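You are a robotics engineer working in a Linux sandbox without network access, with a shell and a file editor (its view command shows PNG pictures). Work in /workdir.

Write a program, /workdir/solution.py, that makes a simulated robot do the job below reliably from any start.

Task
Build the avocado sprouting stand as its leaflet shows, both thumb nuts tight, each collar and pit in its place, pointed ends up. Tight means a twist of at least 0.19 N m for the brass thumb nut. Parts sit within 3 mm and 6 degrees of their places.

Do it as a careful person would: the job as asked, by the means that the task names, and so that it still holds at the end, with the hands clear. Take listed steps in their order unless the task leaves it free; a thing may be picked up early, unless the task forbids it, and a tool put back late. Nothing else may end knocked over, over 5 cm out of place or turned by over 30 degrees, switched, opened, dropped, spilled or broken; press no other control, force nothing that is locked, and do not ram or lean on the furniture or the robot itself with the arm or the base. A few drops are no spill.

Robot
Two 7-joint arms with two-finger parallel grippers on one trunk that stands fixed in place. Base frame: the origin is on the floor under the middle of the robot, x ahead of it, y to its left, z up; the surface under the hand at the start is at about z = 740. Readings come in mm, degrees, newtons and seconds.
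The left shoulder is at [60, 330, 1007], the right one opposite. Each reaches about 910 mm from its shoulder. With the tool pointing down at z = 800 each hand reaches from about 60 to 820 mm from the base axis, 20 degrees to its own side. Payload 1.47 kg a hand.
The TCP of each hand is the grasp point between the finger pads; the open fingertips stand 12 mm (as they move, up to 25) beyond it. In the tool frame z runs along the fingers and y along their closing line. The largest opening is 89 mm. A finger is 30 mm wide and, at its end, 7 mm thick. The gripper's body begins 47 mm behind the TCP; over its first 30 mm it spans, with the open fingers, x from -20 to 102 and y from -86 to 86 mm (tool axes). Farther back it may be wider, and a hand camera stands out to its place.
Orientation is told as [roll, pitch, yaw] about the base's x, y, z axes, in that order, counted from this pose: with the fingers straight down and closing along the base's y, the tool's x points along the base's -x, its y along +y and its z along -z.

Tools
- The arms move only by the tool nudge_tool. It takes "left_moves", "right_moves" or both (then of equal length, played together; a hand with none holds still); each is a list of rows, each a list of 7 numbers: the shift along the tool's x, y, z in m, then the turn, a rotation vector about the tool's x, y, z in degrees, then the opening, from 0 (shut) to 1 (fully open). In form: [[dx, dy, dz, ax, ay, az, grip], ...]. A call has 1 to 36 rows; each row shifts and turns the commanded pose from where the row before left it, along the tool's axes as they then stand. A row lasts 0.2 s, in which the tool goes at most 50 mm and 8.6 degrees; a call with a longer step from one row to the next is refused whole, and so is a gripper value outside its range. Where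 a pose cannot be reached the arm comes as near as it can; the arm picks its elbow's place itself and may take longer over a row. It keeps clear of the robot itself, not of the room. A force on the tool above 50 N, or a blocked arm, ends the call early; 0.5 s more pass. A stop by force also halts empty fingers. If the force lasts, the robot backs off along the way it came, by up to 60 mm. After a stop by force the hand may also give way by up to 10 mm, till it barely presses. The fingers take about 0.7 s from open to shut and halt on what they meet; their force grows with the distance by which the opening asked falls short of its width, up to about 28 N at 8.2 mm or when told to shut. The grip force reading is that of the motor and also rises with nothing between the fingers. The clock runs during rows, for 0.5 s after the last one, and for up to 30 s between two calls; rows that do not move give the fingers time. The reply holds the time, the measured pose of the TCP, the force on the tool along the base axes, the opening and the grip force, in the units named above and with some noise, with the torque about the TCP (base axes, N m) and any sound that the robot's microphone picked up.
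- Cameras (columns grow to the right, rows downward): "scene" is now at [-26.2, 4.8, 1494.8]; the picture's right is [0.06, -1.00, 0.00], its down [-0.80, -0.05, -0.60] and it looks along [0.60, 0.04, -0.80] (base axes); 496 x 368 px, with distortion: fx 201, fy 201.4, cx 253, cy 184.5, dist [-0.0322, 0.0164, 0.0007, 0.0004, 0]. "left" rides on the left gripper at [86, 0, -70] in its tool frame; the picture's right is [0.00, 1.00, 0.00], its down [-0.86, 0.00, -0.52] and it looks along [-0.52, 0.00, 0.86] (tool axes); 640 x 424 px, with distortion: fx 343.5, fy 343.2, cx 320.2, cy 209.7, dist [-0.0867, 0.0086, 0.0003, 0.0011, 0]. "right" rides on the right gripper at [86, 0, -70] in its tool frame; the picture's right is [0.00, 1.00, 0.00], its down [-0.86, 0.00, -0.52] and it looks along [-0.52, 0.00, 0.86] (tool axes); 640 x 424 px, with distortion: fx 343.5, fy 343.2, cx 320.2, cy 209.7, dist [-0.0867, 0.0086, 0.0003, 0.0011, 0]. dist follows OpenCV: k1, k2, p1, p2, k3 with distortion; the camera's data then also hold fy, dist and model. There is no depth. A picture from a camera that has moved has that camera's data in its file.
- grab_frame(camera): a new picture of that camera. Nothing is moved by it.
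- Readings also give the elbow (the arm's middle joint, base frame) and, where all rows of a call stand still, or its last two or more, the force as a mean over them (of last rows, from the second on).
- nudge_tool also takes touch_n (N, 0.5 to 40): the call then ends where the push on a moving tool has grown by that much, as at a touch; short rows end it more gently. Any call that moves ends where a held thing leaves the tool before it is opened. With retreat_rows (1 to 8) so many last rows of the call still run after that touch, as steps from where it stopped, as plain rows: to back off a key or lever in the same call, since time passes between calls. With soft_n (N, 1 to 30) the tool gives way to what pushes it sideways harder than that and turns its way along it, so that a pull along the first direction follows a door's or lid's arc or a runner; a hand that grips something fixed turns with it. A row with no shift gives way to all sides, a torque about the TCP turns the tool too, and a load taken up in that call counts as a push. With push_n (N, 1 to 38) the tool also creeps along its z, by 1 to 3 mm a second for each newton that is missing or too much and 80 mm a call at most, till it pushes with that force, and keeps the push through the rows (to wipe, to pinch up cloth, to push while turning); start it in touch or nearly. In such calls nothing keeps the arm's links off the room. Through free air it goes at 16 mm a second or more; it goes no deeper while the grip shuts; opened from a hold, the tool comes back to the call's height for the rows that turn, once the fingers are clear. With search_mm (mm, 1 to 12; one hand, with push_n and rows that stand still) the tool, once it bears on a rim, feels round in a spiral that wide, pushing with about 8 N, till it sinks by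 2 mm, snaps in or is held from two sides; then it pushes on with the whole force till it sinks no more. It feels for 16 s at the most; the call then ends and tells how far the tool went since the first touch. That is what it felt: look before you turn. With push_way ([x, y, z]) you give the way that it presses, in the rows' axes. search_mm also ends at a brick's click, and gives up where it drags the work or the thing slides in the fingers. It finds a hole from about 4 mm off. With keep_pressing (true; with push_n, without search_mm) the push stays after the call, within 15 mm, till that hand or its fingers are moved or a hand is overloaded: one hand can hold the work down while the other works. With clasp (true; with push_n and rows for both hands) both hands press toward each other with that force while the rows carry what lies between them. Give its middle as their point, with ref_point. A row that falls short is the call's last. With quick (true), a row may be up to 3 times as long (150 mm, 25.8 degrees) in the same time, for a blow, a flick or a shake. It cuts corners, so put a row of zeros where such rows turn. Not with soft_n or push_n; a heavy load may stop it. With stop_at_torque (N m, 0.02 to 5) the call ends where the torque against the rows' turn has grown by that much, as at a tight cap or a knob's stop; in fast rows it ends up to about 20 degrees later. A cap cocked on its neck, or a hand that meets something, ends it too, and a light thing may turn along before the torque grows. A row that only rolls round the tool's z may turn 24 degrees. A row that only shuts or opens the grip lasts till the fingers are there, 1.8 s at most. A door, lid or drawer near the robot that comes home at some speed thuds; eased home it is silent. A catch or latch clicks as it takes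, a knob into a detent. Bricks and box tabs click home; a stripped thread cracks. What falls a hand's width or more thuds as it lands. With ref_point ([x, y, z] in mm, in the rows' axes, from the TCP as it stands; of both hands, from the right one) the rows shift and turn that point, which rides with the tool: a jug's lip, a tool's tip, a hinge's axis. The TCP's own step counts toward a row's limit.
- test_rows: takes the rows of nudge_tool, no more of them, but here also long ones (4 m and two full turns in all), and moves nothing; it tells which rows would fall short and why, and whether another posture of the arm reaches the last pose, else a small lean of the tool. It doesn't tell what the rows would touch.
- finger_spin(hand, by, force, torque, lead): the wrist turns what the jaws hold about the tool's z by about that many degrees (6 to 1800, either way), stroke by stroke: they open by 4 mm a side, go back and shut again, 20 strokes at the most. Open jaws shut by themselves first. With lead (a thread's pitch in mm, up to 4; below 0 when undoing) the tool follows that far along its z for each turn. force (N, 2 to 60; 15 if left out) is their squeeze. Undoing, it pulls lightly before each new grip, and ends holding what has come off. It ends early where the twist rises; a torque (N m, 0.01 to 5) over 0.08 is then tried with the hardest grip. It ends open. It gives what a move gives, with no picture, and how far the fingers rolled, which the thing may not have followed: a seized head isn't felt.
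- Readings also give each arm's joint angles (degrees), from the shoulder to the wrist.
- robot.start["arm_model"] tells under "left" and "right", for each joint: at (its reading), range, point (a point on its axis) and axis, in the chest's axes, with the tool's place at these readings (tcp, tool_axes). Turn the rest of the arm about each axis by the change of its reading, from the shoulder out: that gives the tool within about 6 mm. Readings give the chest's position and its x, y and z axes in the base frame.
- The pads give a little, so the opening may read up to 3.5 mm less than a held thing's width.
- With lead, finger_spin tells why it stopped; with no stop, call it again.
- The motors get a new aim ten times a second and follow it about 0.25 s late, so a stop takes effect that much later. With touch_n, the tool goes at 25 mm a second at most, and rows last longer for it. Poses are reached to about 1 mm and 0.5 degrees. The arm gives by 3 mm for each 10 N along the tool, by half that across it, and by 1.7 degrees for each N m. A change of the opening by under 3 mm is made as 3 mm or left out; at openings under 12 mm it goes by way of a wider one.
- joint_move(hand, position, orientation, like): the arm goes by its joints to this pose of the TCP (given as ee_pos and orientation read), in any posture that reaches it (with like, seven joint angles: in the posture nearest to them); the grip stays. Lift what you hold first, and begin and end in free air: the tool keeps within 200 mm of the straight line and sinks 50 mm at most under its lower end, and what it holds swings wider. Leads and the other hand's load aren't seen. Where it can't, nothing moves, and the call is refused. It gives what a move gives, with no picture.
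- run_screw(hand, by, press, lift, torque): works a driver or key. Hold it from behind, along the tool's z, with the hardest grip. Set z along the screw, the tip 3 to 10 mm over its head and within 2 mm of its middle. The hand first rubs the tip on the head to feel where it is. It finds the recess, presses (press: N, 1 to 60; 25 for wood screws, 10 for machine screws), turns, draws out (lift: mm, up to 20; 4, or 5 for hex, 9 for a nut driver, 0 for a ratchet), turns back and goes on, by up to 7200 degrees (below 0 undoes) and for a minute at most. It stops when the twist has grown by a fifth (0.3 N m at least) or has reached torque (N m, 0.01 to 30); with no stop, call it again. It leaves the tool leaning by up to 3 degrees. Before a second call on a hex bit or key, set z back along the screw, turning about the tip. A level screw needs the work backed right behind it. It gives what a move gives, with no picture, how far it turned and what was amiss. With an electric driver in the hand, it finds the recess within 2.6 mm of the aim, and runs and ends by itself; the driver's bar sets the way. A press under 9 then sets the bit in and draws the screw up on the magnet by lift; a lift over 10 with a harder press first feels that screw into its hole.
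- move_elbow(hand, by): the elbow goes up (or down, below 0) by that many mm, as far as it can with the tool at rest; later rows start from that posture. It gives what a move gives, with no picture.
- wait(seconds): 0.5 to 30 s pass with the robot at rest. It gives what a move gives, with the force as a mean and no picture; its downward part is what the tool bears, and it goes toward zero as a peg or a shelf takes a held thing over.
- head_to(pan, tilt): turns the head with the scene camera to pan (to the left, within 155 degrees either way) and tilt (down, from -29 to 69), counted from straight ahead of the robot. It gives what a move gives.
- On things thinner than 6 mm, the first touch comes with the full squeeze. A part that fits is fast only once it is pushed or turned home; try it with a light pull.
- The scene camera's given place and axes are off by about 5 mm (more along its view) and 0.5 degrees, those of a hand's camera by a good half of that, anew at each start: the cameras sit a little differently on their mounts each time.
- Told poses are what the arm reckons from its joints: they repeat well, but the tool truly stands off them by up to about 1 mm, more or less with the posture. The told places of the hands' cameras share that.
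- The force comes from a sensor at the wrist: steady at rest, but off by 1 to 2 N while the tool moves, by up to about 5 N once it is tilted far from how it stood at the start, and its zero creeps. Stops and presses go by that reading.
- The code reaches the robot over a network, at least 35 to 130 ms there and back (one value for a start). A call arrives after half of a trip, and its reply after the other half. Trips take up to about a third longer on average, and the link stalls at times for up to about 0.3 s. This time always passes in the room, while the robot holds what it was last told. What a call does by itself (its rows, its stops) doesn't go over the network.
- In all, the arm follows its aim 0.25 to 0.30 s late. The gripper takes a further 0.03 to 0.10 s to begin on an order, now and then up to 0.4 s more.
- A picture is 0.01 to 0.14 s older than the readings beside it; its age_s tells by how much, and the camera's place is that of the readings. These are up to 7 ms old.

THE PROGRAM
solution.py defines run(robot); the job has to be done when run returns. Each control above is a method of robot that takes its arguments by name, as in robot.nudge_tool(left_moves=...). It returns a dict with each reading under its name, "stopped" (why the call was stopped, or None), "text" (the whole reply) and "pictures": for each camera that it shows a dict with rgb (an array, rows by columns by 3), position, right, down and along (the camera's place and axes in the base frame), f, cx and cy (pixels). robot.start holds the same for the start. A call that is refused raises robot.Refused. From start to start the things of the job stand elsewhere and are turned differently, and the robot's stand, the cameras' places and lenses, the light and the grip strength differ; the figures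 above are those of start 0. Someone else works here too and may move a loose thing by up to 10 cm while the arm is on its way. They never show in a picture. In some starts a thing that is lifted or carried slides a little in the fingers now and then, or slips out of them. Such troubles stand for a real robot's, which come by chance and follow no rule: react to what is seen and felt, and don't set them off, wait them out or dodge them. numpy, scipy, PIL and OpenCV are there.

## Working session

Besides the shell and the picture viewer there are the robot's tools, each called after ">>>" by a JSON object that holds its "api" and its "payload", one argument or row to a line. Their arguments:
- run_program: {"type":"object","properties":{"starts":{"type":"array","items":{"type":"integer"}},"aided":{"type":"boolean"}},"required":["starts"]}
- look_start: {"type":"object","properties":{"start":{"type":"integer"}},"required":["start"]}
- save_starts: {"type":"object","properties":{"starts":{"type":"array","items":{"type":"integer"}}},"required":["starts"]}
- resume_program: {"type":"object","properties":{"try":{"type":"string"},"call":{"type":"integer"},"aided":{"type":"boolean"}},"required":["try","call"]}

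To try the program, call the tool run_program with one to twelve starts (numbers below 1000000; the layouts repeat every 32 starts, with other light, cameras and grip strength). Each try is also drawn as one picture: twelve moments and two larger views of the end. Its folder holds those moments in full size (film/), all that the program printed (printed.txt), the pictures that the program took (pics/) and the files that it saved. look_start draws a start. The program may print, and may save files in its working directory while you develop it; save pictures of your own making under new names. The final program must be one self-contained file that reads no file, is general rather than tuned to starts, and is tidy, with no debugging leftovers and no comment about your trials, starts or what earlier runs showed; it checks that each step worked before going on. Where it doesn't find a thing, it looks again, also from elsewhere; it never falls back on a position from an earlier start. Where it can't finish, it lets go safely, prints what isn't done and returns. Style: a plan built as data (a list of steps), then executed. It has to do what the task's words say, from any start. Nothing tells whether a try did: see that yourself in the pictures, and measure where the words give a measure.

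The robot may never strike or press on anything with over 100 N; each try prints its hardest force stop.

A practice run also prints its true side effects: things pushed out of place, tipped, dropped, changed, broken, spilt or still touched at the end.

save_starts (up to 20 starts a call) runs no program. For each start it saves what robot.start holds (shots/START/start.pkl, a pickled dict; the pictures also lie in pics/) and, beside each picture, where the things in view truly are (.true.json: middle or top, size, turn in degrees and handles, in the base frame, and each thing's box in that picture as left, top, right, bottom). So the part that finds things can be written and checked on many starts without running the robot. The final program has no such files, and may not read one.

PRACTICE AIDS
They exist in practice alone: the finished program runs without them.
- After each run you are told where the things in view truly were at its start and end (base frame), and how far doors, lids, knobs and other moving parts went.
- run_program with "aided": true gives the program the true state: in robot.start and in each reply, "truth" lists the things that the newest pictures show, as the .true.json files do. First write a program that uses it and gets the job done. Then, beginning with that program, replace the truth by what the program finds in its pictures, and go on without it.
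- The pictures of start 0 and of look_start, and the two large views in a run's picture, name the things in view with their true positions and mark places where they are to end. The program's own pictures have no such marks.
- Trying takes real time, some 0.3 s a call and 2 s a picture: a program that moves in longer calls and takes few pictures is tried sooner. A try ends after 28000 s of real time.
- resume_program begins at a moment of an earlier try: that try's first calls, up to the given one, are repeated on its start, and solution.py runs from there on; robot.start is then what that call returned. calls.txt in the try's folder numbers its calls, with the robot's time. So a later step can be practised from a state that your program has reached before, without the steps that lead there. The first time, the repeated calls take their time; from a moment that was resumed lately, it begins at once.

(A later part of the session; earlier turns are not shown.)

```bash
cd /workdir && cat src/70_planning.py
```

```text
# ---------------------------------------------------------------- planning

TIP_IN_VIEW = (-20, -10, 0, 10, 20, 30, 60)
DETOURS = ((0, 0, 0), (0, 120, 0), (0, -70, 0), (0, 0, 45), (45, 0, 0))
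THIN = STAKE, POST, PITS["sprouted"], PITS["leafy"]
HANDLES = {RAIL: (0, 20, 39), RACK: (0, 20, 40, 60, 80), BASE: (0, 20, 40, 60, 80), HOLDER: (0, 30), STAND: (120, 135)}


def grip_on(kind, pitch, along=0.0, lying=False):
    """The tool's pose in a part's frame when it holds the part with this pitch."""
    cos, sin = math.cos(math.radians(pitch)), abs(math.sin(math.radians(pitch)))
    aside = -np.clip(pitch / 4, -7, 7) if kind.height < 30 else 0.0
    if lying:
        along += math.copysign(max(0.0, 10 * sin + 15 * cos + 0.5 - kind.width / 2), pitch)
    turn = tool_turn(0, pitch)
    return frame((along, 0, kind.low + 10 * cos + (15 - abs(aside)) * sin) - turn @ (aside, 0, finger_reach(kind.width) - 10), turn)


def pinch_on(kind, pitch, aside, inset, skew=0.0):
    """Like grip_on, with the part's middle this far from the pads' centre line and from their end."""
    turn = rotation((skew, 0, 0)) @ tool_turn(0, pitch)
    return frame((0, 0, kind.middle) - turn @ (aside, 0, finger_reach(kind.width) - 1.5 - inset), turn)


def grip_across(kind, pitch, height, depth):
    """Like grip_on, for a part on its side: at this height on it, with the pads reaching so far past its axis at the most."""
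    turn = tool_turn(0, pitch)
    along = math.copysign(max(0.0, 10 * abs(turn[0, 2]) + 15 * abs(turn[2, 2]) - depth), pitch)
    return frame((along, 0, height) - turn @ (0, 0, finger_reach(kind.width) - 10), turn)


def either_way(sizes):
    return [value for size in sizes for value in sorted({size, -size}, reverse=True)]


def cheapest(options):
    return min(filter(None, options), key=lambda option: option.cost, default=None)


def tightness(distances):
    """What it costs to pass things at these distances."""
    return sum((12 - room) ** 2 / 10 + 20 / room - 20 / 12 if room >= 0.5 else math.inf for room in distances if room < 12)


class Grip:
    """A way to hold a part: the tool's pose in the part's frame, the turns about its axis to try and a cost of its own."""

    def __init__(self, tool, turns, cost=0.0, only_carries=False):
        self.tool, self.turns, self.cost = tool, turns, cost
        self.sets_upright = not only_carries and tool[2, 2] < -0.1 and abs(tool[2, 1]) < 0.1


@functools.lru_cache(maxsize=None)
def grips(kind, posture):
    if kind in HANDLES:
        return [Grip(flat(0, 0, higher, turn) @ grip_on(kind, pitch, along), (0,), (abs(along) - HANDLES[kind][0]) / 4 + 10 * higher)
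                for higher in (0, 2) for along in either_way(HANDLES[kind]) for turn in (0, 180)
                for pitch in either_way((0, 15, 30, 45) if kind is STAND else (0, 15))]
    turns = range(0, 360, 90 if kind.sides else 10 if posture == 1 else 15)
    pitches = (60, 50, 70, 40, 80) if posture else (0, 10, 20, 30, 40)
    if kind.layer == "pit":
        pitches = (*pitches, 100, 110, 120, 130, 140, 150) if posture else (40, 50, 60, 70) if kind is PITS["leafy"] else pitches
        behind_leaves = (40, 50) if kind is PITS["leafy"] else ()
        return [Grip(pinch_on(kind, pitch, -np.sign(pitch * (90 - abs(pitch))) * (15 - inset), inset, skew), turns,
                     cost + abs(skew) + 40 * (pitch in behind_leaves) + 5 * (pitch < 10))
                for inset, skews, cost in ((2.7, (0,), 0), (1.2, (0,), 20), (2.7, (15, 30), 10), (-0.3, (0,), 50))
                for skew in either_way(skews) if posture or not skew for pitch in either_way(pitches)]
    if posture and kind.height < 30:
        turning = [Grip(pinch_on(kind, pitch, aside, 3.0), turns, abs(aside)) for aside in either_way((0, 4, 8, 11))
                   for pitch in either_way((55, 60, 35, 30, 90) if posture == 1 else (150, 145, 125, 120))]
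        return turning + [Grip(kind.rest(2) @ grip.tool, turns) for grip in grips(kind, 0) if posture == 2]
    if kind is STAKE:
        raising = [Grip(frame((0, 0, -24 * lying)) @ grip_on(kind, pitch, lying=lying), turns,
                        60 * (lying > posture) + 50 * (pitch not in TIP_IN_VIEW))
                   for lying in (False, True)[posture > 0:] for pitch in either_way(range(30 * lying, 71, 10))]
    else:
        raising = [Grip(grip_on(kind, pitch, lying=posture > 0), turns) for pitch in either_way(pitches)]
    heights = kind.middle + {POST: 17, VASE: 32, STAKE: 42}.get(kind, 0) * np.array(either_way((0, 1, 2) if kind is STAKE else (0, 1)))
    depths = {kind.width / 2 - 0.5: 0, **{POST: {5.0: 15, -1.0: 25}, VASE: {5.0: 15}}.get(kind, {})}
    return raising + [Grip(grip_across(kind, pitch, height, depth), turns, cost + abs(height - kind.middle) / 4, only_carries=True)
                      for depth, cost in depths.items() if posture for height in heights for pitch in either_way((90, 70, 110, 50, 130))]


class Stance:
    """One way for a hand to be at a part: the tool's pose, how wide the fingers are and which way they leave."""

    def __init__(self, cost, turn, tool, opening, way):
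        self.cost, self.turn, self.tool, self.opening, self.way = cost, turn, tool, opening, way


class Move:
    """How one hand takes a part up and sets it down, in its place (final) or on the table."""

    def __init__(self, part, goal, hand, grip, pick, place):
        self.part, self.goal, self.hand, self.grip, self.pick, self.place = part, goal, hand, grip, pick, place
        self.cost = grip.cost + pick.cost + place.cost
        self.final = True


class Planner:
    EASY = 70.0
    HOPELESS = 170.0

    def __init__(self, scene, hands):
        self.scene, self.hands = scene, hands
        self.answers = {}

    def rise(self, part, pose):
        """How far a part has to go up from a pose to be free."""
        cloud = moved(pose, part.kind.core)
        return next((z for z in range(10, 130, 4) if self.scene.clearance(cloud + z * UP, part) > 8), 130)

    def in_the_way(self, part, pose):
        """The loose parts that lie in or over a part's room at this pose. What only touches it where it is does not count."""
        cloud = moved(pose, part.kind.core) + np.arange(0, 90, 8)[:, None, None] * UP
        touching = self.scene.distances(cloud[0], part) if pose is part.pose else {}
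        return [thing for thing, distance in self.scene.distances(cloud[1:].reshape(-1, 3), part).items()
                if distance < min(touching.get(thing, 0.0), 0.0) - 1 and thing.movable and thing.pose[2, 3] > pose[2, 3] - thing.kind.width
                and not (part.kind is RAIL and thing.kind in COLLARS.values())]

    def crowding(self, part, pose, tool, opening, way):
        """What it costs to bring the gripper this way to this pose and to close it there."""
        sweep = np.array([0, 12, 30, 60])[:, None, None] * way
        points = moved(tool, gripper_cloud(round(opening))) + sweep
        room = [3 * (points[0, :, 2].min() - TABLE - 1)]
        for thing, distance in self.scene.distances(points.reshape(-1, 3), part, 16.0).items() if room[0] > 0.5 else ():
            if distance > 2 and thing.kind in THIN:
                cloud = (moved(thing.pose, thing.kind.cloud) - sweep).reshape(-1, 3)
                distance = min(distance, *(solid.distance(cloud, tool) for solid in GRIPPER_SOLIDS))
            room.append(distance - 2 * (thing.goal is None))
        if part.kind is PITS["leafy"]:
            room.append(part.kind.solids[-1].distance(points.reshape(-1, 3), pose))
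        if part.kind.height > 60:
            room.append(part.kind.solids[-1 - (part.kind is PITS["leafy"])].distance(
                points[:, -len(GRIPPER_BODY):].reshape(-1, 3), pose) + 4)
        if min(room) < 0.5 or self.scene.clearance(moved(tool, gripper_cloud(round(part.kind.width))), part) < -0.6:
            return math.inf
        return tightness(room)

    def reachable(self, hand, pose, grip, rise):
        """The turns in which a hand can hold a part at this pose and lift it, each as (effort, turn, tool), the easiest first."""
        options = []
        for turn in grip.turns:
            tool = pose @ flat(0, 0, 0, turn) @ grip.tool
            slant = angle_between(tool[:3, 2], -UP)
            if slant < (82 if tool[2, 3] > TABLE + 150 else 72):
                spare, twist = hand.spare_reach(shifted(tool, rise * UP)), abs(hand.twist(tool))
                if spare > 4 and twist < (150 if slant < 25 else 110):
                    options.append(((slant / 12) ** 2 + (twist / 60) ** 2 + 60 / spare, turn, tool))
        return sorted(options, key=lambda option: option[0])

    def stance(self, hand, part, pose, grip, rise, limit):
        """The best stance of a hand at a part in this pose that costs less than limit, or None."""
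        question = hand, part, pose.tobytes(), grip, tuple(thing.pose.tobytes() for thing in self.scene.things if thing is not part)
        tried, best = self.answers.get(question, (0.0, None))
        if not best and limit > tried:
            bound = limit
            for effort, turn, tool in self.reachable(hand, pose, grip, rise):
                effort += tightness([self.scene.headroom(hand.forearm(tool), part)]) if effort < bound - 0.5 else 0.0
                for room, narrowness in ((22, 0), (12, 3)):
                    opening = min(part.kind.width + room, FULL_OPENING)
                    for way in (UP, -tool[:3, 2])[:1 + (tool[2, 2] > -0.99)]:
                        if effort + narrowness < bound - 0.5:
                            cost = effort + narrowness + self.crowding(part, pose, tool, opening, way)
                            if cost < bound:
                                best, bound = Stance(cost, turn, tool, opening, way), cost
            self.answers[question] = limit, best
        return best if best and best.cost < limit else None

    def transfer(self, part, goal, upright_tool=False, limit=HOPELESS):
        """The best way to take a part from where it is to a goal with one hand, or None."""
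        if self.in_the_way(part, part.pose) or self.in_the_way(part, goal):
            return None
        rises = self.rise(part, part.pose), self.rise(part, goal)
        best = None
        for grip in grips(part.kind, posture_of(part.pose)):
            usable = tilt(goal) > 45 or grip.sets_upright and (grip.tool[2, 2] < -0.999 or not upright_tool)
            for hand in self.hands if usable else ():
                pick = self.stance(hand, part, part.pose, grip, rises[0], limit - grip.cost)
                place = pick and self.stance(hand, part, goal, grip, rises[1], limit - grip.cost - pick.cost)
                if place:
                    best = Move(part, goal, hand, grip, pick, place)
                    limit = best.cost
        return best

    def hardship(self, part, limit=HOPELESS):
        """What it costs at the least to take a part up; the limit if that is not less."""
        rise = self.rise(part, part.pose)
        for grip in () if self.in_the_way(part, part.pose) else grips(part.kind, posture_of(part.pose)):
            for hand in self.hands:
                stance = self.stance(hand, part, part.pose, grip, rise, limit - grip.cost)
                limit = grip.cost + stance.cost if stance else limit
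        return limit

    def can_be_taken(self, part, limit=HOPELESS):
        return self.hardship(part, limit) < limit

    def misplacement(self, board, step=0.0):
        """What it costs if a board stands near the table's edge after a step, or so that it has to be slid back in the end."""
        astray = self.scene.astray(board, step)
        return 30 * (astray > 0) + astray + max(0.0, 150 - self.scene.inland(board.pose[None, :3, 3] + step)) / 5

    def shove(self, board, measure, worth):
        """The slide of a board that brings a measure of hardship lowest, if that is under worth; or None."""
        start, load = board.pose, [board, *self.scene.riders(board)]
        cloud = moved(start, board.kind.solids[0].cloud(5))
        present = self.scene.distances(cloud, board)
        best = None
        for length, way in itertools.product((SHOVE / 2, SHOVE, 1.7 * SHOVE, 2.5 * SHOVE), range(0, 360, 30)):
            step = length * compass(way)
            goal = shifted(start, step)
            swept = self.scene.distances(np.vstack([cloud + step * share for share in (0.25, 0.5, 0.75, 1)]), board)
            rest = length / 4 + self.misplacement(board, step)
            if (rest < worth and self.scene.inland(goal[None, :3, 3]) > 50
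                    and all(room > min(present.get(thing, 4), 4) - 0.5 for thing, room in swept.items() if thing not in load)):
                with self.scene.carried(board, goal):
                    rest += measure(worth)
                move = rest < worth and self.slide(board, goal)
                if move:
                    best, worth, move.final, move.cost = move, rest, False, move.cost + rest
        return best

    def slide(self, board, goal):
        """The best way to grip a board and slide it to a goal, or None."""
        best, limit = None, self.HOPELESS
        held = Thing(STAND, board.pose) if self.scene.kind_of(board) is STAND else board
        for grip in grips(held.kind, 0):
            for hand in self.hands:
                pick = self.stance(hand, held, board.pose, grip, 0, limit - grip.cost)
                with self.scene.carried(board, goal):
                    place = pick and self.stance(hand, held, goal, grip, 0, limit - grip.cost - pick.cost)
                if place:
                    best = Move(board, goal, hand, grip, pick, place)
                    limit = best.cost
        return best

    def pressing(self, part, pose):
        """The best way to press on a built-in part with the shut fingers, or None."""
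        moves = []
        for hand, roll in itertools.product(self.hands, either_way((0, 20, 30, 40))):
            slant = tool_turn(0, 0, roll)
            grip = Grip(frame(part.kind.height * UP - slant @ (0, -6 * np.sign(roll), finger_reach(0)), slant), range(0, 360, 15))
            for effort, turn, tool in self.reachable(hand, pose, grip, 40):
                effort += tightness([self.scene.headroom(hand.forearm(tool), part)]) + self.crowding(part, pose, tool, 0, UP)
                stance = Stance(effort / 2, turn, tool, 0.0, UP)
                moves.append(effort < self.HOPELESS and Move(part, pose, hand, grip, stance, stance))
        return cheapest(moves)

    @staticmethod
    def rests(part, posture, x, y):
        """The poses in which a part may be set down at a spot. A small one that is turned over is let go of just above it."""
        lift = TURNING_ROOM * (posture != posture_of(part.pose) and part.kind.height < 30)
        yaws = range(0, 360, 45) if posture == 1 else (heading(part.pose[:, 0]),)
        return [flat(x, y, TABLE + lift, yaw) @ part.kind.rest(posture) for yaw in yaws]

    def free_spots(self, part, posture, shun):
        """Poses on the open table, far from those to shun, where a part can be set down; the roomiest first."""
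        spots = []
        for x in range(360, 721, 40):
            for y in range(-400, 401, 40):
                bare = (np.linalg.norm(self.scene.clutter - (x, y), axis=1) > 90).all()
                far = all(gap(frame((x, y, 0)), other) > 150 for other in shun)
                for pose in self.rests(part, posture, x, y) if bare and far else ():
                    cloud = moved(pose, part.kind.cloud)
                    room = min([self.scene.inland(cloud[::5]) - 30, 70, *self.scene.distances(cloud, part, 70.0).values()])
                    if room > 15:
                        spots.append((pose, room - math.hypot(x - 500, y) / 12))
        return [pose for pose, _ in sorted(spots, key=second, reverse=True)]

    def aside(self, part, onward, shun=(), limit=math.inf):
        """A move to a free spot on the table, with the cost of going on from there; None if that is not under the limit.

        A fallen part is turned toward upright on the way. Where that is hard, it may be carried as it lies.
        """
        present = posture_of(part.pose)
        best = self.relay(part, max(present - 1, int(not part.kind.stands)), onward, shun, limit)
        if present and part.kind.stands and (not best or best.cost > self.EASY):
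            return self.relay(part, present, onward, shun, best.cost - 35 if best else limit) or best
        return best

    def relay(self, part, posture, onward, shun, limit):
        start, found, least = part.pose, [], self.hardship(part) + 20
        for spot in self.free_spots(part, posture, shun)[:120] if least < min(limit, self.HOPELESS) else ():
            part.pose = spot
            rest = onward()
            part.pose = start
            move = rest is not None and self.transfer(part, spot, limit=min(limit - rest - 20, self.HOPELESS))
            if move:
                move.final, move.cost = False, move.cost + rest + 20
            if move or rest is not None and least + rest > limit - 20:
                found.append(move)
            if len(found) > 5 or move and move.cost < self.EASY:
                break
        return cheapest(found)

    def unblocked(self, parts, own_move, places=(), depth=2):
        """The best move that one of these parts has or, if it has no good one, the move of a thing that is in its way."""
        best = cheapest(map(own_move, parts))
        for part in parts if depth and (not best or best.cost > 2 * self.EASY) else ():
            for other in self.scene.neighbours((part.pose, *places), part)[:4]:
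                self.scene.things.remove(other)
                freed = own_move(part)
                self.scene.things.append(other)
                if freed and (not best or freed.cost + 40 < best.cost):
                    shun = part.pose, freed.goal, self.scene.base.pose
                    best = cheapest([best, self.unblocked([other], lambda thing: self.aside(thing, lambda: freed.cost, shun),
                                                          depth=0 if best else depth - 1)])
            present = self.hardship(part)
            for board in self.scene.boards(part) if present > self.EASY and (not best or best.part is part or not best.part.kind.stands) else ():
                best = self.shove(board, lambda limit: self.hardship(part, limit), present - 30) or best
        return best

    def next_move(self, parts, goal, upright_tool):
        """The move that best brings one of these parts nearer to the goal, straight or by way of the table."""

        def onward(part):
            posture = posture_of(part.pose)
            if posture and part.kind.height < 30:
                turns = (self.transfer(part, pose) for pose in self.rests(part, posture - 1, *part.pose[:2, 3]))
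                return next((move.cost + 30 * posture for move in turns if move and move.cost < self.EASY), None)
            move = self.transfer(part, goal, upright_tool)
            return move and move.cost

        def own_move(part):
            move = self.transfer(part, goal, upright_tool)
            if move and move.cost < self.EASY or self.in_the_way(part, goal):
                return move
            return self.aside(part, lambda: onward(part), limit=move.cost if move else math.inf) or move

        self.answers.clear()
        return cheapest(self.transfer(part, goal, upright_tool, self.EASY) for part in parts) or self.unblocked(parts, own_move, (goal,))

    def room_making(self, places):
        """A move for a part that the growing stand would hem in, or None."""
        base = self.scene.base
        self.answers.clear()

        def remoteness(_):
            tools = [base.pose @ place.goal @ frame((0, 0, 30), TOOL_DOWN) for place in places if place.kind is NUT]
            return 4 * max(0.0, 40 - min(max(hand.spare_reach(tool) for hand in self.hands) for tool in tools))

        nearer = remoteness(0) > 120 and self.shove(base, remoteness, remoteness(0))
        if nearer:
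            return nearer
        for part in [thing for thing in self.scene.things if thing.movable]:
            first = next(index for index, place in enumerate(places) if place.kind is part.kind)

            def onward():
                with self.scene.filled(places[:first]):
                    move = self.transfer(part, base.pose @ places[first].goal, part.kind is NUT)
                return move and move.cost

            cloud = moved(part.pose, part.kind.cloud)
            if BASE.solids[0].distance(cloud, base.pose) < 90:
                with self.scene.filled(places[:first]):
                    free = self.can_be_taken(part, self.EASY / 2) and STAND_ROOM.distance(cloud, base.pose) > 0
                move = not free and self.unblocked([part], lambda thing: self.aside(thing, onward))
                if move:
                    return move
        return None

    def route(self, hand, goal):
        """Poses that take a hand, with what it holds, to a goal over all that is in the way.

        A detour tells how far the way is drawn toward the robot at first, midway and at last.
        """
        cloud = np.vstack([gripper_cloud(width) for width in {round(hand.opening), round(hand.opening if hand.part else hand.asked)}])
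        if hand.part:
            cloud = np.vstack([cloud, moved(hand.hold, hand.part.kind.cloud)])

        def clearance(pose):
            return min(self.scene.clearance(moved(pose, cloud), hand.part), self.scene.headroom(hand.forearm(pose), hand.part) + 8)

        start, spare = hand.aim, 90 if hand.strained else 15
        leaving, arriving = (min(16.0, clearance(pose) - 1) for pose in (start, goal))
        lowest = max(start[2, 3], goal[2, 3])
        best = -math.inf, None
        for height, (first, midway, last) in itertools.product(np.arange(lowest, max(1240, lowest + 1), 25), DETOURS):
            up, down = hand.climb(start, height, spare, first), hand.climb(goal, height, spare, last)[::-1]
            middle = shifted(hand.line(up[-1], down[0], count=2)[0], (-midway, 0, 0))
            across = [up[-1], hand.within_reach(hand.clear_of_shoulder(middle), spare), down[0]]
            slack = 0.0
            for corners, need, worst in ((up, leaving, -11.0), (across, 16.0, -math.inf), (down, arriving, -math.inf)):
                for pose in hand.through(corners, 15.0):
                    if slack > best[0]:
                        slack = min(slack, max(clearance(pose) - need, worst))
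            if slack > best[0]:
                best = slack, up + across + down
            if slack == 0:
                break
        if best[0] < -12:
            raise Trouble("there is no free way for the hand")
        return hand.through(best[1])
```

```bash
cd /workdir && cat src/75_looking.py
```

```text
# ---------------------------------------------------------------- getting about and looking

SIDE_VIEWS = (-110, 110)


class Lookout:
    """Moves the hands over the table and keeps the scene up to date with their cameras."""

    def __init__(self, robot, places):
        self.link = Link(robot)
        self.hands = [Hand(self.link, "left", 1), Hand(self.link, "right", -1)]
        self.scene = Scene(places)
        self.planner = Planner(self.scene, self.hands)
        self.stand_just_found = False
        self.shifts = itertools.cycle(((-40, 60), (40, -50), (0, 0), (-90, -40), (20, 110)))

    def lose(self, part, why):
        if part is self.scene.base:
            part.doubtful = True
        else:
            self.scene.forget(part)
        return Trouble(why)

    def check_grip(self, hand, stopped=None):
        if hand.part and (hand.opening < hand.asked + 2.5 or "left the tool" in (stopped or "")):
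            part, hand.part, hand.way_out = hand.part, None, UP
            part.pose = hand.pose @ hand.hold
            raise self.lose(part, "the part slipped out of the fingers")

    def loosen_up(self, hand):
        """Give an arm a roomy posture again. A wrist that is bent to its end gets free by turning the tool upright."""
        for _ in range(3):
            hand.play(self.planner.route(hand, hand.rest))
            if hand.pose[2, 3] > hand.rest[2, 3] - 20:
                break
            hand.move(frame(hand.aim[:3, 3] + 30 * UP, tool_turn(tool_angles(hand.aim[:3, :3])[0], 0)))
        hand.reset()

    def travel(self, hand, goal):
        if hand.cramped() and not hand.part:
            self.loosen_up(hand)
        stopped = hand.play(self.planner.route(hand, goal))
        self.check_grip(hand, stopped)
        miss = as_six(inverse(goal) @ hand.pose)
        if stopped or np.linalg.norm(miss[:3]) > 6 or np.linalg.norm(miss[3:]) > 3:
            hand.strained = True
            raise Trouble(f"the {hand.name} hand did not get to its pose ({stopped or 'out of reach'})")

    def park(self, hand):
        if gap(hand.aim, hand.parking) > 20:
            self.travel(hand, hand.parking)

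    def go(self, hand, goal):
        """Take a hand to a pose by a free way, with the other hand out of it."""
        self.park(self.hands[hand is self.hands[0]])
        self.travel(hand, goal)

    def look_from(self, hand, tool):
        """A picture from this pose, or from as near as the arm and the things around allow."""
        hand.asked = FULL_OPENING
        tool = hand.within_reach(tool, 20)
        while min(self.scene.clearance(moved(tool, gripper_cloud(round(FULL_OPENING)))), self.scene.headroom(hand.forearm(tool))) < 18:
            tool = hand.within_reach(shifted(tool, 10 * UP), 20)
        self.go(hand, tool)
        return hand.picture()

    def look_around(self, hand, point, twists, pitch=0.0):
        """Pictures from several sides, with the fingers over a point."""
        ahead = heading(point - hand.shoulder) + 180
        twists = sorted(twists, reverse=hand.twist(hand.aim) > 0)
        return [self.look_from(hand, frame(point, tool_turn(ahead + twist, pitch))) for twist in twists]

    def nearer_hand(self, point):
        """The hand that is nearer to a point; one that is out of its parking place counts as a little nearer."""
        return min(self.hands, key=lambda hand: np.linalg.norm(point - hand.shoulder) - 40 * (gap(hand.aim, hand.parking) > 20))

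    def look_over(self, part):
        """Pictures of a part from above and from several sides."""
        cloud = moved(part.pose, part.kind.cloud)
        point = np.r_[cloud[:, :2].mean(0), cloud[:, 2].max() + 60]
        return self.look_around(self.nearer_hand(point), point, (-100, 0, 100))

    def look_aslant(self, pit):
        """Pictures of a seated pit from its sides, which show how it leans. The fingers stay above any leaves."""
        point = moved(pit.pose, (0, 0, PIT_BELLY)) + (135 if pit.kind is PITS["leafy"] else 50) * UP
        return self.look_around(self.nearer_hand(point), point, SIDE_VIEWS, -20)

    def overview(self, shift=(0, 0)):
        """Pictures straight down on the whole table."""
        turn = tool_turn(180, 31)
        return [self.look_from(hand, frame((x + shift[0], (y + shift[1]) * hand.side, 1150) - turn @ CAMERA_SEAT, turn))
                for hand in self.hands for x, y in ((450, 330), (740, 330), (690, 50), (450, 50))]

    def find_base(self):
        """Look over the table, from other places each time, till the stand's base shows. Gives its pose and the pictures."""
        for shift in ((0, 0), *itertools.islice(self.shifts, 3)):
            pictures = self.overview(shift)
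            for pose in self.scene.chart(pictures).find_base():
                return flat(*pose[:2, 3], TABLE, heading(pose[:, 0])), pictures
        raise Trouble("the stand's base is not in sight")

    def survey(self):
        """Find the stand's base, calibrate the cameras on it and find the parts."""
        for hand in self.hands:
            hand.set_opening(FULL_OPENING)
            hand.reset()
        base, pictures = self.find_base()
        around = [picture for hand in self.hands[::-1]
                  for picture in self.look_around(hand, np.r_[base[:2, 3], 985], (-135, -45, 45, 135))]
        base, agreement = calibrate(around + pictures[2:4] + pictures[6:8], [hand.mount for hand in self.hands], base)
        if agreement < 0.5:
            raise Trouble("the cameras' views of the base do not agree")
        for hand in self.hands:
            hand.aim = hand.pose
        for picture in pictures:
            picture.recalibrated()
        self.scene.base = self.scene.add(BASE, Views(pictures + around).facing(BASE, base))
        self.scene.take_stock(pictures + around)

    def look_for(self, kind):
        """Look over the table again if any part is missing, then closely where it was lost, and go on till one of this kind is found."""
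        mirages = []
        for part in list(self.scene.things):
            if part.doubtful and not part.lost and not self.examine(part):
                self.scene.forget(part)
        for _ in range(4):
            for part in self.scene.take_stock(self.overview(next(self.shifts)), mirages) if self.scene.incomplete() else ():
                if not self.examine(part):
                    self.scene.things.remove(part)
                    mirages.append(part)
            while self.scene.shadows:
                shadow = self.scene.shadows.pop()
                if self.scene.missing(shadow.kind) and not self.examine(self.scene.add(shadow.kind, shadow.pose, doubtful=True)):
                    self.scene.things.pop()
            if self.scene.loose(kind):
                return
        raise Trouble("the part is nowhere in sight")

    def examine(self, part):
        """Find out from close by how a part lies that may have fallen or rolled. Gives whether it is there."""
        for _ in range(2):
            before = part.pose
            pose, merit = self.scene.search(self.scene.views(self.look_over(part), part), part.kind, before)
            if merit < part.kind.seen:
                return False
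            part.pose = pose
            if gap(pose, before) < 50:
                break
        part.doubtful = False
        return True

    def look_at(self, hand, part):
        """Measure a loose part from where the hand is. Gives how far it is from where it was thought to be, or None if unseen."""
        kind, picture = self.scene.kind_of(part), hand.picture()
        leeway = 0.02 if kind is not RAIL and tilt(part.pose) < 2 else 1.5 if kind is RAIL or kind.layer == "pit" else 0.4
        pose, merit = self.scene.views([picture], part).study(kind, part.pose, (6, 6, leeway, leeway, leeway, 4))
        if merit < kind.glimpsed:
            return None
        shift = float(np.linalg.norm(moved(pose, (0, 0, kind.middle)) - moved(part.pose, (0, 0, kind.middle))))
        if shift > 5 or not picture.flat:
            self.scene.carry(part, pose)
        return shift

    def measure_stand(self, pictures):
        """Take a new measure of the stand. Gives whether the pictures show it near where it was."""
        base = self.scene.base
        pose, agreement = self.scene.views(pictures, base).measure(self.scene.kind_of(base), base.pose, (2, 2, 0.01, 0.01, 0.01, 0.8))
        if agreement > 0.5 and (gap(pose, base.pose) > 5 or not pictures[0].flat):
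            self.scene.carry(base, pose)
        return agreement > 0.5 or agreement > 0.3 and gap(pose, base.pose) < 1.5

    def check_stand(self, picture):
        if not self.measure_stand([picture]) and not self.stand_just_found:
            self.scene.base.doubtful = True
            raise Trouble("the stand is not where it was")

    def find_stand(self):
        """Look for the stand after it has been shifted."""
        base = self.scene.base
        if not self.measure_stand(self.look_over(base)):
            pose, _ = self.find_base()
            self.scene.carry(base, max((pose, pose @ flat(0, 0, 0, 180)), key=lambda trial: trial[:3, 0] @ base.pose[:3, 0]))
            if not self.measure_stand(self.look_over(base)):
                raise Trouble("the stand is not in sight")
        base.doubtful, self.stand_just_found = False, True

    def measure_collar(self, pit_place, pictures):
        """The seat that a pit's collar offers, as the pictures show it."""
        collar = min((thing for thing in self.scene.things if thing.kind in COLLARS.values()),
                     key=lambda thing: gap(thing.pose, self.scene.base.pose @ pit_place))
        upright = flat(*collar.pose[:2, 3], TABLE + COLLAR_Z)
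        pose, agreement = self.scene.views(pictures, collar).measure(collar.kind, upright, (1.5, 1.5, 0.02, 0.02, 0.02, 1))
        if agreement > 0.4:
            depth = unit(pictures[0].pose[:3, 2] * (1, 1, 0)) * pictures[0].flat
            collar.pose = shifted(pose, depth * (depth @ (upright - pose)[:3, 3]))
        return frame((*collar.pose[:2, 3], TABLE + PIT_Z), self.scene.base.pose[:3, :3])

    def sits_right(self, part, pictures, lean):
        """Whether the pictures show a built-in part in its place. Its pose is noted if they show it at all."""
        self.measure_stand(pictures)
        views, middle = self.scene.views(pictures, part), (0, 0, part.kind.middle)
        goal = self.measure_collar(part.goal, pictures) if part.kind.layer == "pit" else self.scene.base.pose @ part.goal
        supposed = frame(goal[:3, 3], swing(part.pose[:3, 2], UP) @ part.pose[:3, :3])
        if part.kind.layer == "pit":
            pose, merit = views.study(part.kind, supposed, (1, 1, 1, 8, 8, 8))
        else:
            pose, merit = views.as_supposed(part.kind, supposed)
        if merit < part.kind.seen:
            return False
        part.pose = pose
        return np.linalg.norm(moved(pose, middle) - moved(goal, middle)) < 3 and tilt(pose) < lean

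    def confirm(self, part, lean, hand=None):
        """Make sure that a part sits in its place, at first from where a hand is; if it doesn't, it counts as loose again."""
        pit = part.kind.layer == "pit"
        if hand and not pit and self.sits_right(part, [hand.picture()], lean):
            return
        if self.sits_right(part, self.look_aslant(part) if pit else self.look_over(part), lean):
            return
        part.goal, part.doubtful = None, not pit or gap(part.pose, self.scene.base.pose @ part.goal) > 3 or tilt(part.pose) < lean
        raise Trouble("the part does not sit right")
```

```bash
cd /workdir && cat src/80_building.py
```

```text
# ---------------------------------------------------------------- handling

# Squeeze (N) and twist (N m) of each spin. Weak fingers slip on a nut, so later spins ask for less, but always for more than tight.
NUT_SPINS = ((25, 0.24), (25, 0.24), (15, 0.24), (15, 0.22), (15, 0.21), (15, 0.205))


def next_peck(misses):
    """Where a hole most likely is that was expected at the origin and was not hit at these spots."""
    spots = np.dstack(np.meshgrid(*[np.arange(-5, 5.1, 0.25)] * 2))
    chance = (1 + np.sum(spots ** 2, 2) / 3) ** -2.5
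    for miss in misses:
        chance *= 1 - 0.85 * np.exp(-(np.linalg.norm(spots - miss, axis=2) / 0.85) ** 4)
    return spots.reshape(-1, 2)[ndimage.gaussian_filter(chance, 2.5).argmax()]


class Builder(Lookout):
    """Carries out the steps with both hands."""

    # ---- taking up

    def grasp(self, move):
        """Look at a thing from close by and close the fingers on it."""
        hand, part, stance, grip = move.hand, move.part, move.pick, move.grip
        hand.asked = stance.opening
        self.go(hand, hand.within_reach(shifted(stance.tool, 55 * stance.way), 3))
        shift = self.look_at(hand, part)
        if shift is None:
            raise self.lose(part, "the part is not where it was seen")
        if shift > 8:
            raise Trouble("the part has shifted")
        in_collar = part.kind.layer == "pit" and part.pose[2, 3] > TABLE + COLLAR_Z
        tool = shifted(part.pose @ flat(0, 0, 0, stance.turn) @ grip.tool, RIM_ROOM * in_collar * UP)
        hand.way_out = stance.way
        hand.move(shifted(tool, 40 * stance.way))
        if hand.move(tool, touch_n=6) and hand.pose[2, 3] > tool[2, 3] + 2 or np.linalg.norm((hand.pose - tool)[:3, 3]) > 5:
            raise self.lose(part, "the hand met something on the way down")
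        if (self.look_at(hand, part) or 0) > 4:
            raise Trouble("the part has shifted")
        before, width = hand.pose, self.scene.kind_of(part).width
        hand.set_opening(width - 10)
        if not -5 < hand.opening - width < 3 or gap(hand.pose, before) > 3:
            hand.set_opening(stance.opening)
            raise self.lose(part, "the fingers did not close on the part")

    def take(self, move):
        """Grip a part and see how it lies between the pads."""
        hand, part, stance, grip = move.hand, move.part, move.pick, move.grip
        self.grasp(move)
        pad = hand.pad()
        slip = inverse(pad) @ inverse(hand.pose) @ part.pose @ flat(0, 0, 0, stance.turn) @ grip.tool @ pad
        free = float(part.kind.layer == "pit")
        hand.part, hand.way_out = part, None
        hand.hold = pad @ offset(as_six(slip) * (1, 0, 1, free, 1, free)) @ inverse(pad) @ inverse(grip.tool)
        picture = hand.picture()
        level, agreement = self.measure_hold(hand, picture, 1.5, 0.05, 0.05)
        anyhow, better = self.measure_hold(hand, picture, 4, 5, 6)
        hand.hold = anyhow if better > agreement + 0.25 else hand.hold if picture.flat else level
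        hand.first_sight = self.measure_hold(hand, picture, 0.05, 5, 3)[0]
        part.pose = hand.pose @ hand.hold
        hand.origin = part.pose, stance

    def measure_hold(self, hand, picture, level, down, pitch):
        """Fit the held part to a picture of the hand's own camera, given how far it may have gone between the pads."""
        pad = hand.pad()
        egg = 10.0 if hand.part.kind is PITS["leafy"] else 1.0
        pitch = 0.05 if hand.part.kind is NUT else pitch
        fit = Fit([picture], hand.part.kind.all_edges, lambda x: picture.tool @ pad @ offset(x) @ inverse(pad) @ hand.hold,
                  (level, 0.2, down, 0.15 * egg, pitch, 0.15 * egg)).pin_down(30)
        fit.x *= np.array((1, 0, 1, egg > 1, 1, egg > 1)) * (fit.agreement > 0.25)
        return inverse(picture.tool) @ fit.pose, fit.agreement

    def watch_hold(self, hand, picture):
        """Notice whether the held part has slid in the fingers, by how its picture has changed since it was gripped."""
        cloud = hand.part.kind.cloud
        sunk, agreement = self.measure_hold(hand, picture, 0.05, 5, 3)
        anyhow, better = self.measure_hold(hand, picture, 4, 5, 6)
        if better > agreement + 0.2:
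            hand.hold = hand.first_sight = anyhow
        elif min(np.linalg.norm(moved(sunk, cloud) - moved(hold, cloud), axis=1).mean() for hold in (hand.first_sight, hand.hold)) > 1.2:
            hand.hold, hand.first_sight = sunk @ inverse(hand.first_sight) @ hand.hold, sunk

    def sight_tip(self, hand, picture, height=None):
        """Swing the held stake about the pads till its tip lies where it shows against the rail, at its height or a known one."""
        pose, pad = picture.tool @ hand.hold, (picture.tool @ hand.pad())[:3, 3]
        ahead = unit((picture.eye - pose[:3, 3]) * (1, 1, 0))
        along, across = np.arange(-30, 24, 0.25), np.arange(-6, 6.1, 0.25)
        pixels = picture.pixels(pose[:3, 3] + along[:, None, None] * ahead + across[:, None] * np.cross(ahead, UP))
        straw = picture.sample(picture.layer("straw"), pixels, -1.0)
        stretches = ndimage.find_objects(ndimage.label(straw[:, len(across) // 2] > 0.13)[0])
        length, end = max(((rows.stop - rows.start, rows.stop) for rows, in stretches), default=(0, 0))
        if length > 20 and end < len(along) and straw[end - 20:end + 8].min() > -0.5:
            middle = round(np.average(np.arange(len(across)), weights=np.maximum(straw[end - 14] - 0.12, 0)))
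            tip = picture.on_level(pixels[end - 8, middle], pose[2, 3] if height is None else height)
            top = moved(pose, (0, 0, (pad - pose[:3, 3]) @ pose[:3, 2]))
            hand.hold = inverse(picture.tool) @ frame(tip, swing(pose[:3, 2], top - tip) @ pose[:3, :3])

    # ---- setting down

    def hover(self, hand, pose, aside=0.0):
        """Carry the held part over a pose, or so far in front of that, and see how it is held by now. Gives the picture."""
        rise = max(self.planner.rise(hand.part, pose), 20) + aside / 5
        self.go(hand, shifted(pose @ inverse(hand.hold), (-aside, 0, rise)))
        picture = hand.picture()
        if hand.part.kind is not STAKE:
            self.watch_hold(hand, picture)
        return picture

    def lower(self, hand, seat, depth, push, slack=2.5):
        """Lower the held part to its seat and peck about on each rim that it meets. Gives whether it got there."""
        aim, height, misses, pivot = seat, depth, [], None
        for _ in range(16):
            tool = aim @ inverse(hand.hold)
            above = shifted(tool, (height + 4) * UP)
            corner = shifted(hand.aim, (above[2, 3] - hand.aim[2, 3]) * UP) if misses else shifted(above, (hand.aim[2, 3] - above[2, 3]) * UP)
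            self.check_grip(hand, hand.play(hand.line(hand.aim, corner, 20.0) + hand.line(corner, above, 20.0)))
            self.check_grip(hand, hand.move(shifted(tool, -6 * UP), 2.0, touch_n=push))
            part = hand.pose @ hand.hold
            before, height = height, part[2, 3] - seat[2, 3]
            if height < slack:
                return True
            if height < before - 12 and hand.part.kind in (VASE, STAKE):
                misses, pivot = [], moved(part, (0, 0, depth - height - RAIL_THICKNESS / 2))
                if hand.part.kind is VASE:
                    pivot[:2] = (pivot[:2] + seat[:2, 3]) / 2
            if hand.part.kind is STAKE and -2.5 < part[2, 3] - TABLE - RAIL_TOP < 12:
                self.sight_tip(hand, hand.picture(), TABLE + RAIL_TOP)
                part, height = hand.pose @ hand.hold, depth
            misses.append(part[:2, 3] - seat[:2, 3])
            aim = shifted(seat, (*next_peck(misses), 0))
            if pivot is not None:
                aim[:3, :3] = swing(seat[:3, 2], pivot - aim[:3, 3] - height * UP) @ seat[:3, :3]
        return False

    def poise(self, hand, seat):
        """Bring the held pit just over its seat, so exactly that it will not roll as it drops in. Gives whether it got there."""
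        tool = shifted(seat, PIT_DROP * UP) @ inverse(hand.hold)
        hand.move(shifted(tool, (hand.aim[2, 3] - tool[2, 3]) * UP))
        free = hand.force[2]
        touched = hand.move(shifted(tool, 5 * UP), 4.0, touch_n=4)
        self.check_grip(hand, touched)
        for attempt in range(0 if touched else 12):
            self.check_grip(hand, hand.play([shifted(tool, 5 * UP), shifted(tool, 2 * UP), tool]))
            miss = gap(hand.pose @ hand.hold @ frame((0, 0, PIT_BELLY)), seat)
            if miss < 0.22 + 0.035 * attempt or hand.force[2] > free + 5:
                return miss < 1.5
        return False

    def let_go(self, hand, stance):
        part, hand.part = hand.part, None
        part.pose = hand.pose @ hand.hold
        hand.set_opening(stance.opening)
        hand.way_out = stance.way
        self.withdraw(hand)

    def withdraw(self, hand):
        if hand.way_out is not None:
            hand.move(hand.within_reach(shifted(hand.aim, 55 * hand.way_out), 3), 20.0)
            hand.way_out = None

    def set_down(self, hand, pose, stance):
        """Put the held part on the table, or back where it came from."""
        part = hand.part
        self.hover(hand, pose)
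        depth = self.planner.rise(part, pose) + TURNING_ROOM
        self.lower(hand, shifted(pose, -TURNING_ROOM * UP), depth, 3, slack=TURNING_ROOM + 8)
        self.let_go(hand, stance)
        part.pose = frame((*part.pose[:2, 3], pose[2, 3]), pose[:3, :3])
        part.doubtful = max(tilt(pose), tilt(hand.origin[0])) > 2 or not part.kind.stands

    def tighten(self, hand):
        """Run the held nut down its stud till the twist rises, and let go of it."""
        wrist, nut, tight = hand.joints[6], hand.part, False
        nut.pose, hand.part, hand.way_out, hand.asked = hand.pose @ hand.hold, None, UP, 50
        for force, torque in NUT_SPINS:
            stopped = self.link.call("finger_spin", hand=hand.name, by=1800, force=force, torque=torque, lead=1.0)["stopped"]
            if stopped and "slip" not in stopped:
                tight = "torque asked for" in stopped
                break
        hand.aim = hand.pose
        hand.set_opening(50)
        self.withdraw(hand)
        back = (hand.joints[6] - wrist) * hand.side
        hand.play([hand.aim @ flat(0, 0, 0, back * share) for share in (0.25, 0.5, 0.75, 1)])
        if not tight:
            nut.doubtful = self.scene.base.doubtful = True
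            raise Trouble("the nut does not get tight")

    def bring_in(self, move, place):
        """Bring the held part into its place."""
        hand = move.hand

        def seat():
            return self.scene.base.pose @ place.goal @ flat(0, 0, place.thread, move.place.turn)

        for _ in range(3):
            self.pull_out(hand)
            picture = self.hover(hand, seat(), 75.0 * (place.kind in (RAIL, VASE)))
            self.check_stand(picture)
            if place.kind is STAKE:
                self.sight_tip(hand, picture)
            if place.kind.layer == "pit":
                if self.poise(hand, self.measure_collar(place.goal, [picture]) @ flat(0, 0, 0, move.place.turn)):
                    return
            elif self.lower(hand, seat(), place.depth, place.push, place.slack):
                return
        raise Trouble("the part does not go into its place")

    def put_in(self, move, place):
        """Put a part in its place, let go of it and see that it sits right. A nut may be on its stud already."""
        hand, part = move.hand, move.part
        self.take(move)
        seat = self.scene.base.pose @ place.goal
        if not (place.thread and gap(part.pose, seat) < 3 and part.pose[2, 3] < seat[2, 3] + place.thread + 1):
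            self.bring_in(move, place)
        if place.thread:
            self.tighten(hand)
        else:
            self.let_go(hand, move.place)
        part.goal, self.stand_just_found = place.goal, False
        self.confirm(part, place.lean, hand)

    def slide(self, move):
        """Grip a board and slide it over the table. What lay against it may roll."""
        hand, board = move.hand, move.part
        step, lying = (move.goal - board.pose)[:3, 3], self.scene.neighbours([board.pose @ frame((x, 0, 0)) for x in (-90, 0, 90)], board)
        self.grasp(move)
        start = hand.pose
        hand.move(shifted(hand.aim, step), 4.0, touch_n=15)
        step = (hand.pose - start)[:3, 3] * (1, 1, 0)
        self.scene.carry(board, shifted(board.pose, step))
        self.scene.slid[board.kind] += step
        for part in lying:
            part.doubtful |= tilt(part.pose) > 45
        hand.set_opening(move.place.opening)
        hand.way_out = move.place.way
        self.withdraw(hand)
        if self.look_at(hand, board) is None:
            raise self.lose(board, "the board is not where it was slid to")

    def put_aside(self, move):
        """Carry out a move that does not end in a place of the stand."""
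        if not move.part.movable:
            return self.slide(move)
        self.take(move)
        self.pull_out(move.hand)
        self.set_down(move.hand, move.goal @ flat(0, 0, 0, move.place.turn), move.place)

    def pull_out(self, hand):
        """Lift the held part till it is free; a tall one that leans in a hole comes out along its axis."""
        pose = hand.pose @ hand.hold
        way = pose[:3, 2] if tilt(pose) < 30 and hand.part.kind.height > 60 else UP
        self.check_grip(hand, hand.move(shifted(hand.aim, self.planner.rise(hand.part, pose) * way), 12.0))

    def recover(self):
        """Get the hands free; a part that one of them still holds goes back to where it came from."""
        for hand in self.hands:
            for by_way_of_parking in (False, True):
                with contextlib.suppress(Trouble):
                    if hand.part:
                        self.pull_out(hand)
                        if by_way_of_parking:
                            self.park(hand)
                        self.set_down(hand, *hand.origin)
            if hand.part:
                hand.move(shifted(hand.aim, (TABLE - moved(hand.pose @ hand.hold, hand.part.kind.cloud)[:, 2].min() - 5) * UP), touch_n=3)
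                hand.part.doubtful = True
                self.let_go(hand, hand.origin[1])
            self.withdraw(hand)

    # ---- whole steps

    def persist(self, attempt):
        """Repeat an attempt till it tells that the step is done; after each trouble the hands are freed first."""
        troubles = []
        for _ in range(30):
            try:
                if self.scene.base.doubtful:
                    self.find_stand()
                if attempt():
                    return
            except MISHAPS as trouble:
                troubles.append(str(trouble))
                self.recover()
                if troubles.count(troubles[-1]) > 7:
                    break
        raise Trouble(troubles[-1] if troubles else "the part is never free to be put in")

    def make_room(self):
        """Put aside the parts that the growing stand would hem in."""

        def attempt():
            self.look_for(self.scene.places[0].kind)
            move = self.planner.room_making(self.scene.places)
            if move:
                self.put_aside(move)
            return not move

        self.persist(attempt)

    def build_in(self, place):
        """Get a part of the right kind into a place, in as many moves as that takes."""

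        def attempt():
            if self.scene.occupant(place):
                self.confirm(self.scene.occupant(place), place.lean)
                return True
            self.look_for(place.kind)
            parts = self.scene.loose(place.kind)
            move = self.planner.next_move(parts, self.scene.base.pose @ place.goal, place.kind is NUT)
            if not move:
                for part in parts + self.scene.neighbours([part.pose for part in parts], None)[:len(parts) + 2]:
                    part.doubtful = True
                raise Trouble("no hand can get at the part")
            if move.final:
                self.put_in(move, place)
            else:
                self.put_aside(move)
            return move.final

        self.persist(attempt)

    def press_home(self, place):
        """Press on a nut with the shut fingers and feel that it is down: a part that jams in the rail may draw it up with its posts."""

        def attempt():
            move = self.planner.pressing(self.scene.occupant(place), self.scene.base.pose @ place.goal)
            if not move:
                raise Trouble("no hand can get at the nut")
            hand, stance = move.hand, move.pick
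            hand.asked = 0.0
            self.go(hand, shifted(stance.tool, 40 * stance.way))
            self.check_stand(hand.picture())
            tool = self.scene.base.pose @ place.goal @ flat(0, 0, 0, stance.turn) @ move.grip.tool
            hand.way_out = stance.way
            hand.move(shifted(tool, 12 * UP))
            hand.move(shifted(tool, -10 * UP), 2.0, touch_n=12)
            if abs(hand.pose[2, 3] - tool[2, 3]) > 3:
                raise Trouble("the posts are not down in the base")
            self.withdraw(hand)
            return True

        self.persist(attempt)

    def put_back(self):
        """Slide the rack and the posts' holder back if they had to go far."""

        def attempt():
            for board in self.scene.loose(RACK) + self.scene.loose(HOLDER):
                if self.scene.astray(board) > 3:
                    move = self.planner.shove(board, lambda limit: 0.0, self.planner.misplacement(board))
                    if not move:
                        raise Trouble("a board cannot be slid back")
                    self.slide(move)
                    return False
            return True

        self.persist(attempt)

    def check_all(self, places):
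        """Look at these places once more. If a part has to be put in again, the others are checked anew after it."""
        pending = list(places)
        for _ in range(6 * len(places)):
            place = pending.pop(0)
            try:
                self.confirm(self.scene.occupant(place), place.lean + 0.7)
            except Trouble:
                self.build_in(place)
                pending = [other for other in places if other is not place]
            if not pending:
                return
        raise Trouble("the parts keep shifting each other")

    def clear_off(self):
        self.recover()
        for hand in self.hands:
            self.park(hand)
```

```bash
cd /workdir && python -m pyflakes solution.py 2>&1 | head; head -20 runs/032_start263/calls.txt; grep -c . runs/032_start263/calls.txt; grep -iE "left the tool|thud|slip" runs/032_start2*/calls.txt | head; ls runs/032_start263 | grep -v pkl; python - <<'P'
import re,collections
s=open('/workdir/solution.py').read()
names=re.findall(r'^\s*(?:def|class) (\w+)',s,re.M)+re.findall(r'^([A-Z_]+) =',s,re.M)
for n in set(names):
    if len(re.findall(r'\b'+n+r'\b',s))<2: print('unused',n)
print(max(len(l) for l in s.splitlines()))
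P
```

```text
python3.13: No module named pyflakes
1 1.0 s nudge_tool
2 4.7 s joint_move
3 5.7 s nudge_tool
4 9.5 s joint_move
5 11.3 s nudge_tool
6 12.6 s nudge_tool
7 12.7 s grab_frame
8 15.3 s nudge_tool
9 15.4 s grab_frame
10 18.0 s nudge_tool
11 18.1 s grab_frame
12 20.3 s nudge_tool
13 20.4 s grab_frame
14 24.5 s nudge_tool
15 26.1 s nudge_tool
16 26.2 s grab_frame
17 28.8 s nudge_tool
18 28.9 s grab_frame
19 31.4 s nudge_tool
20 31.5 s grab_frame
471
calls.txt
film
film.png
log.txt
pics
printed.txt
solution.py
145
```

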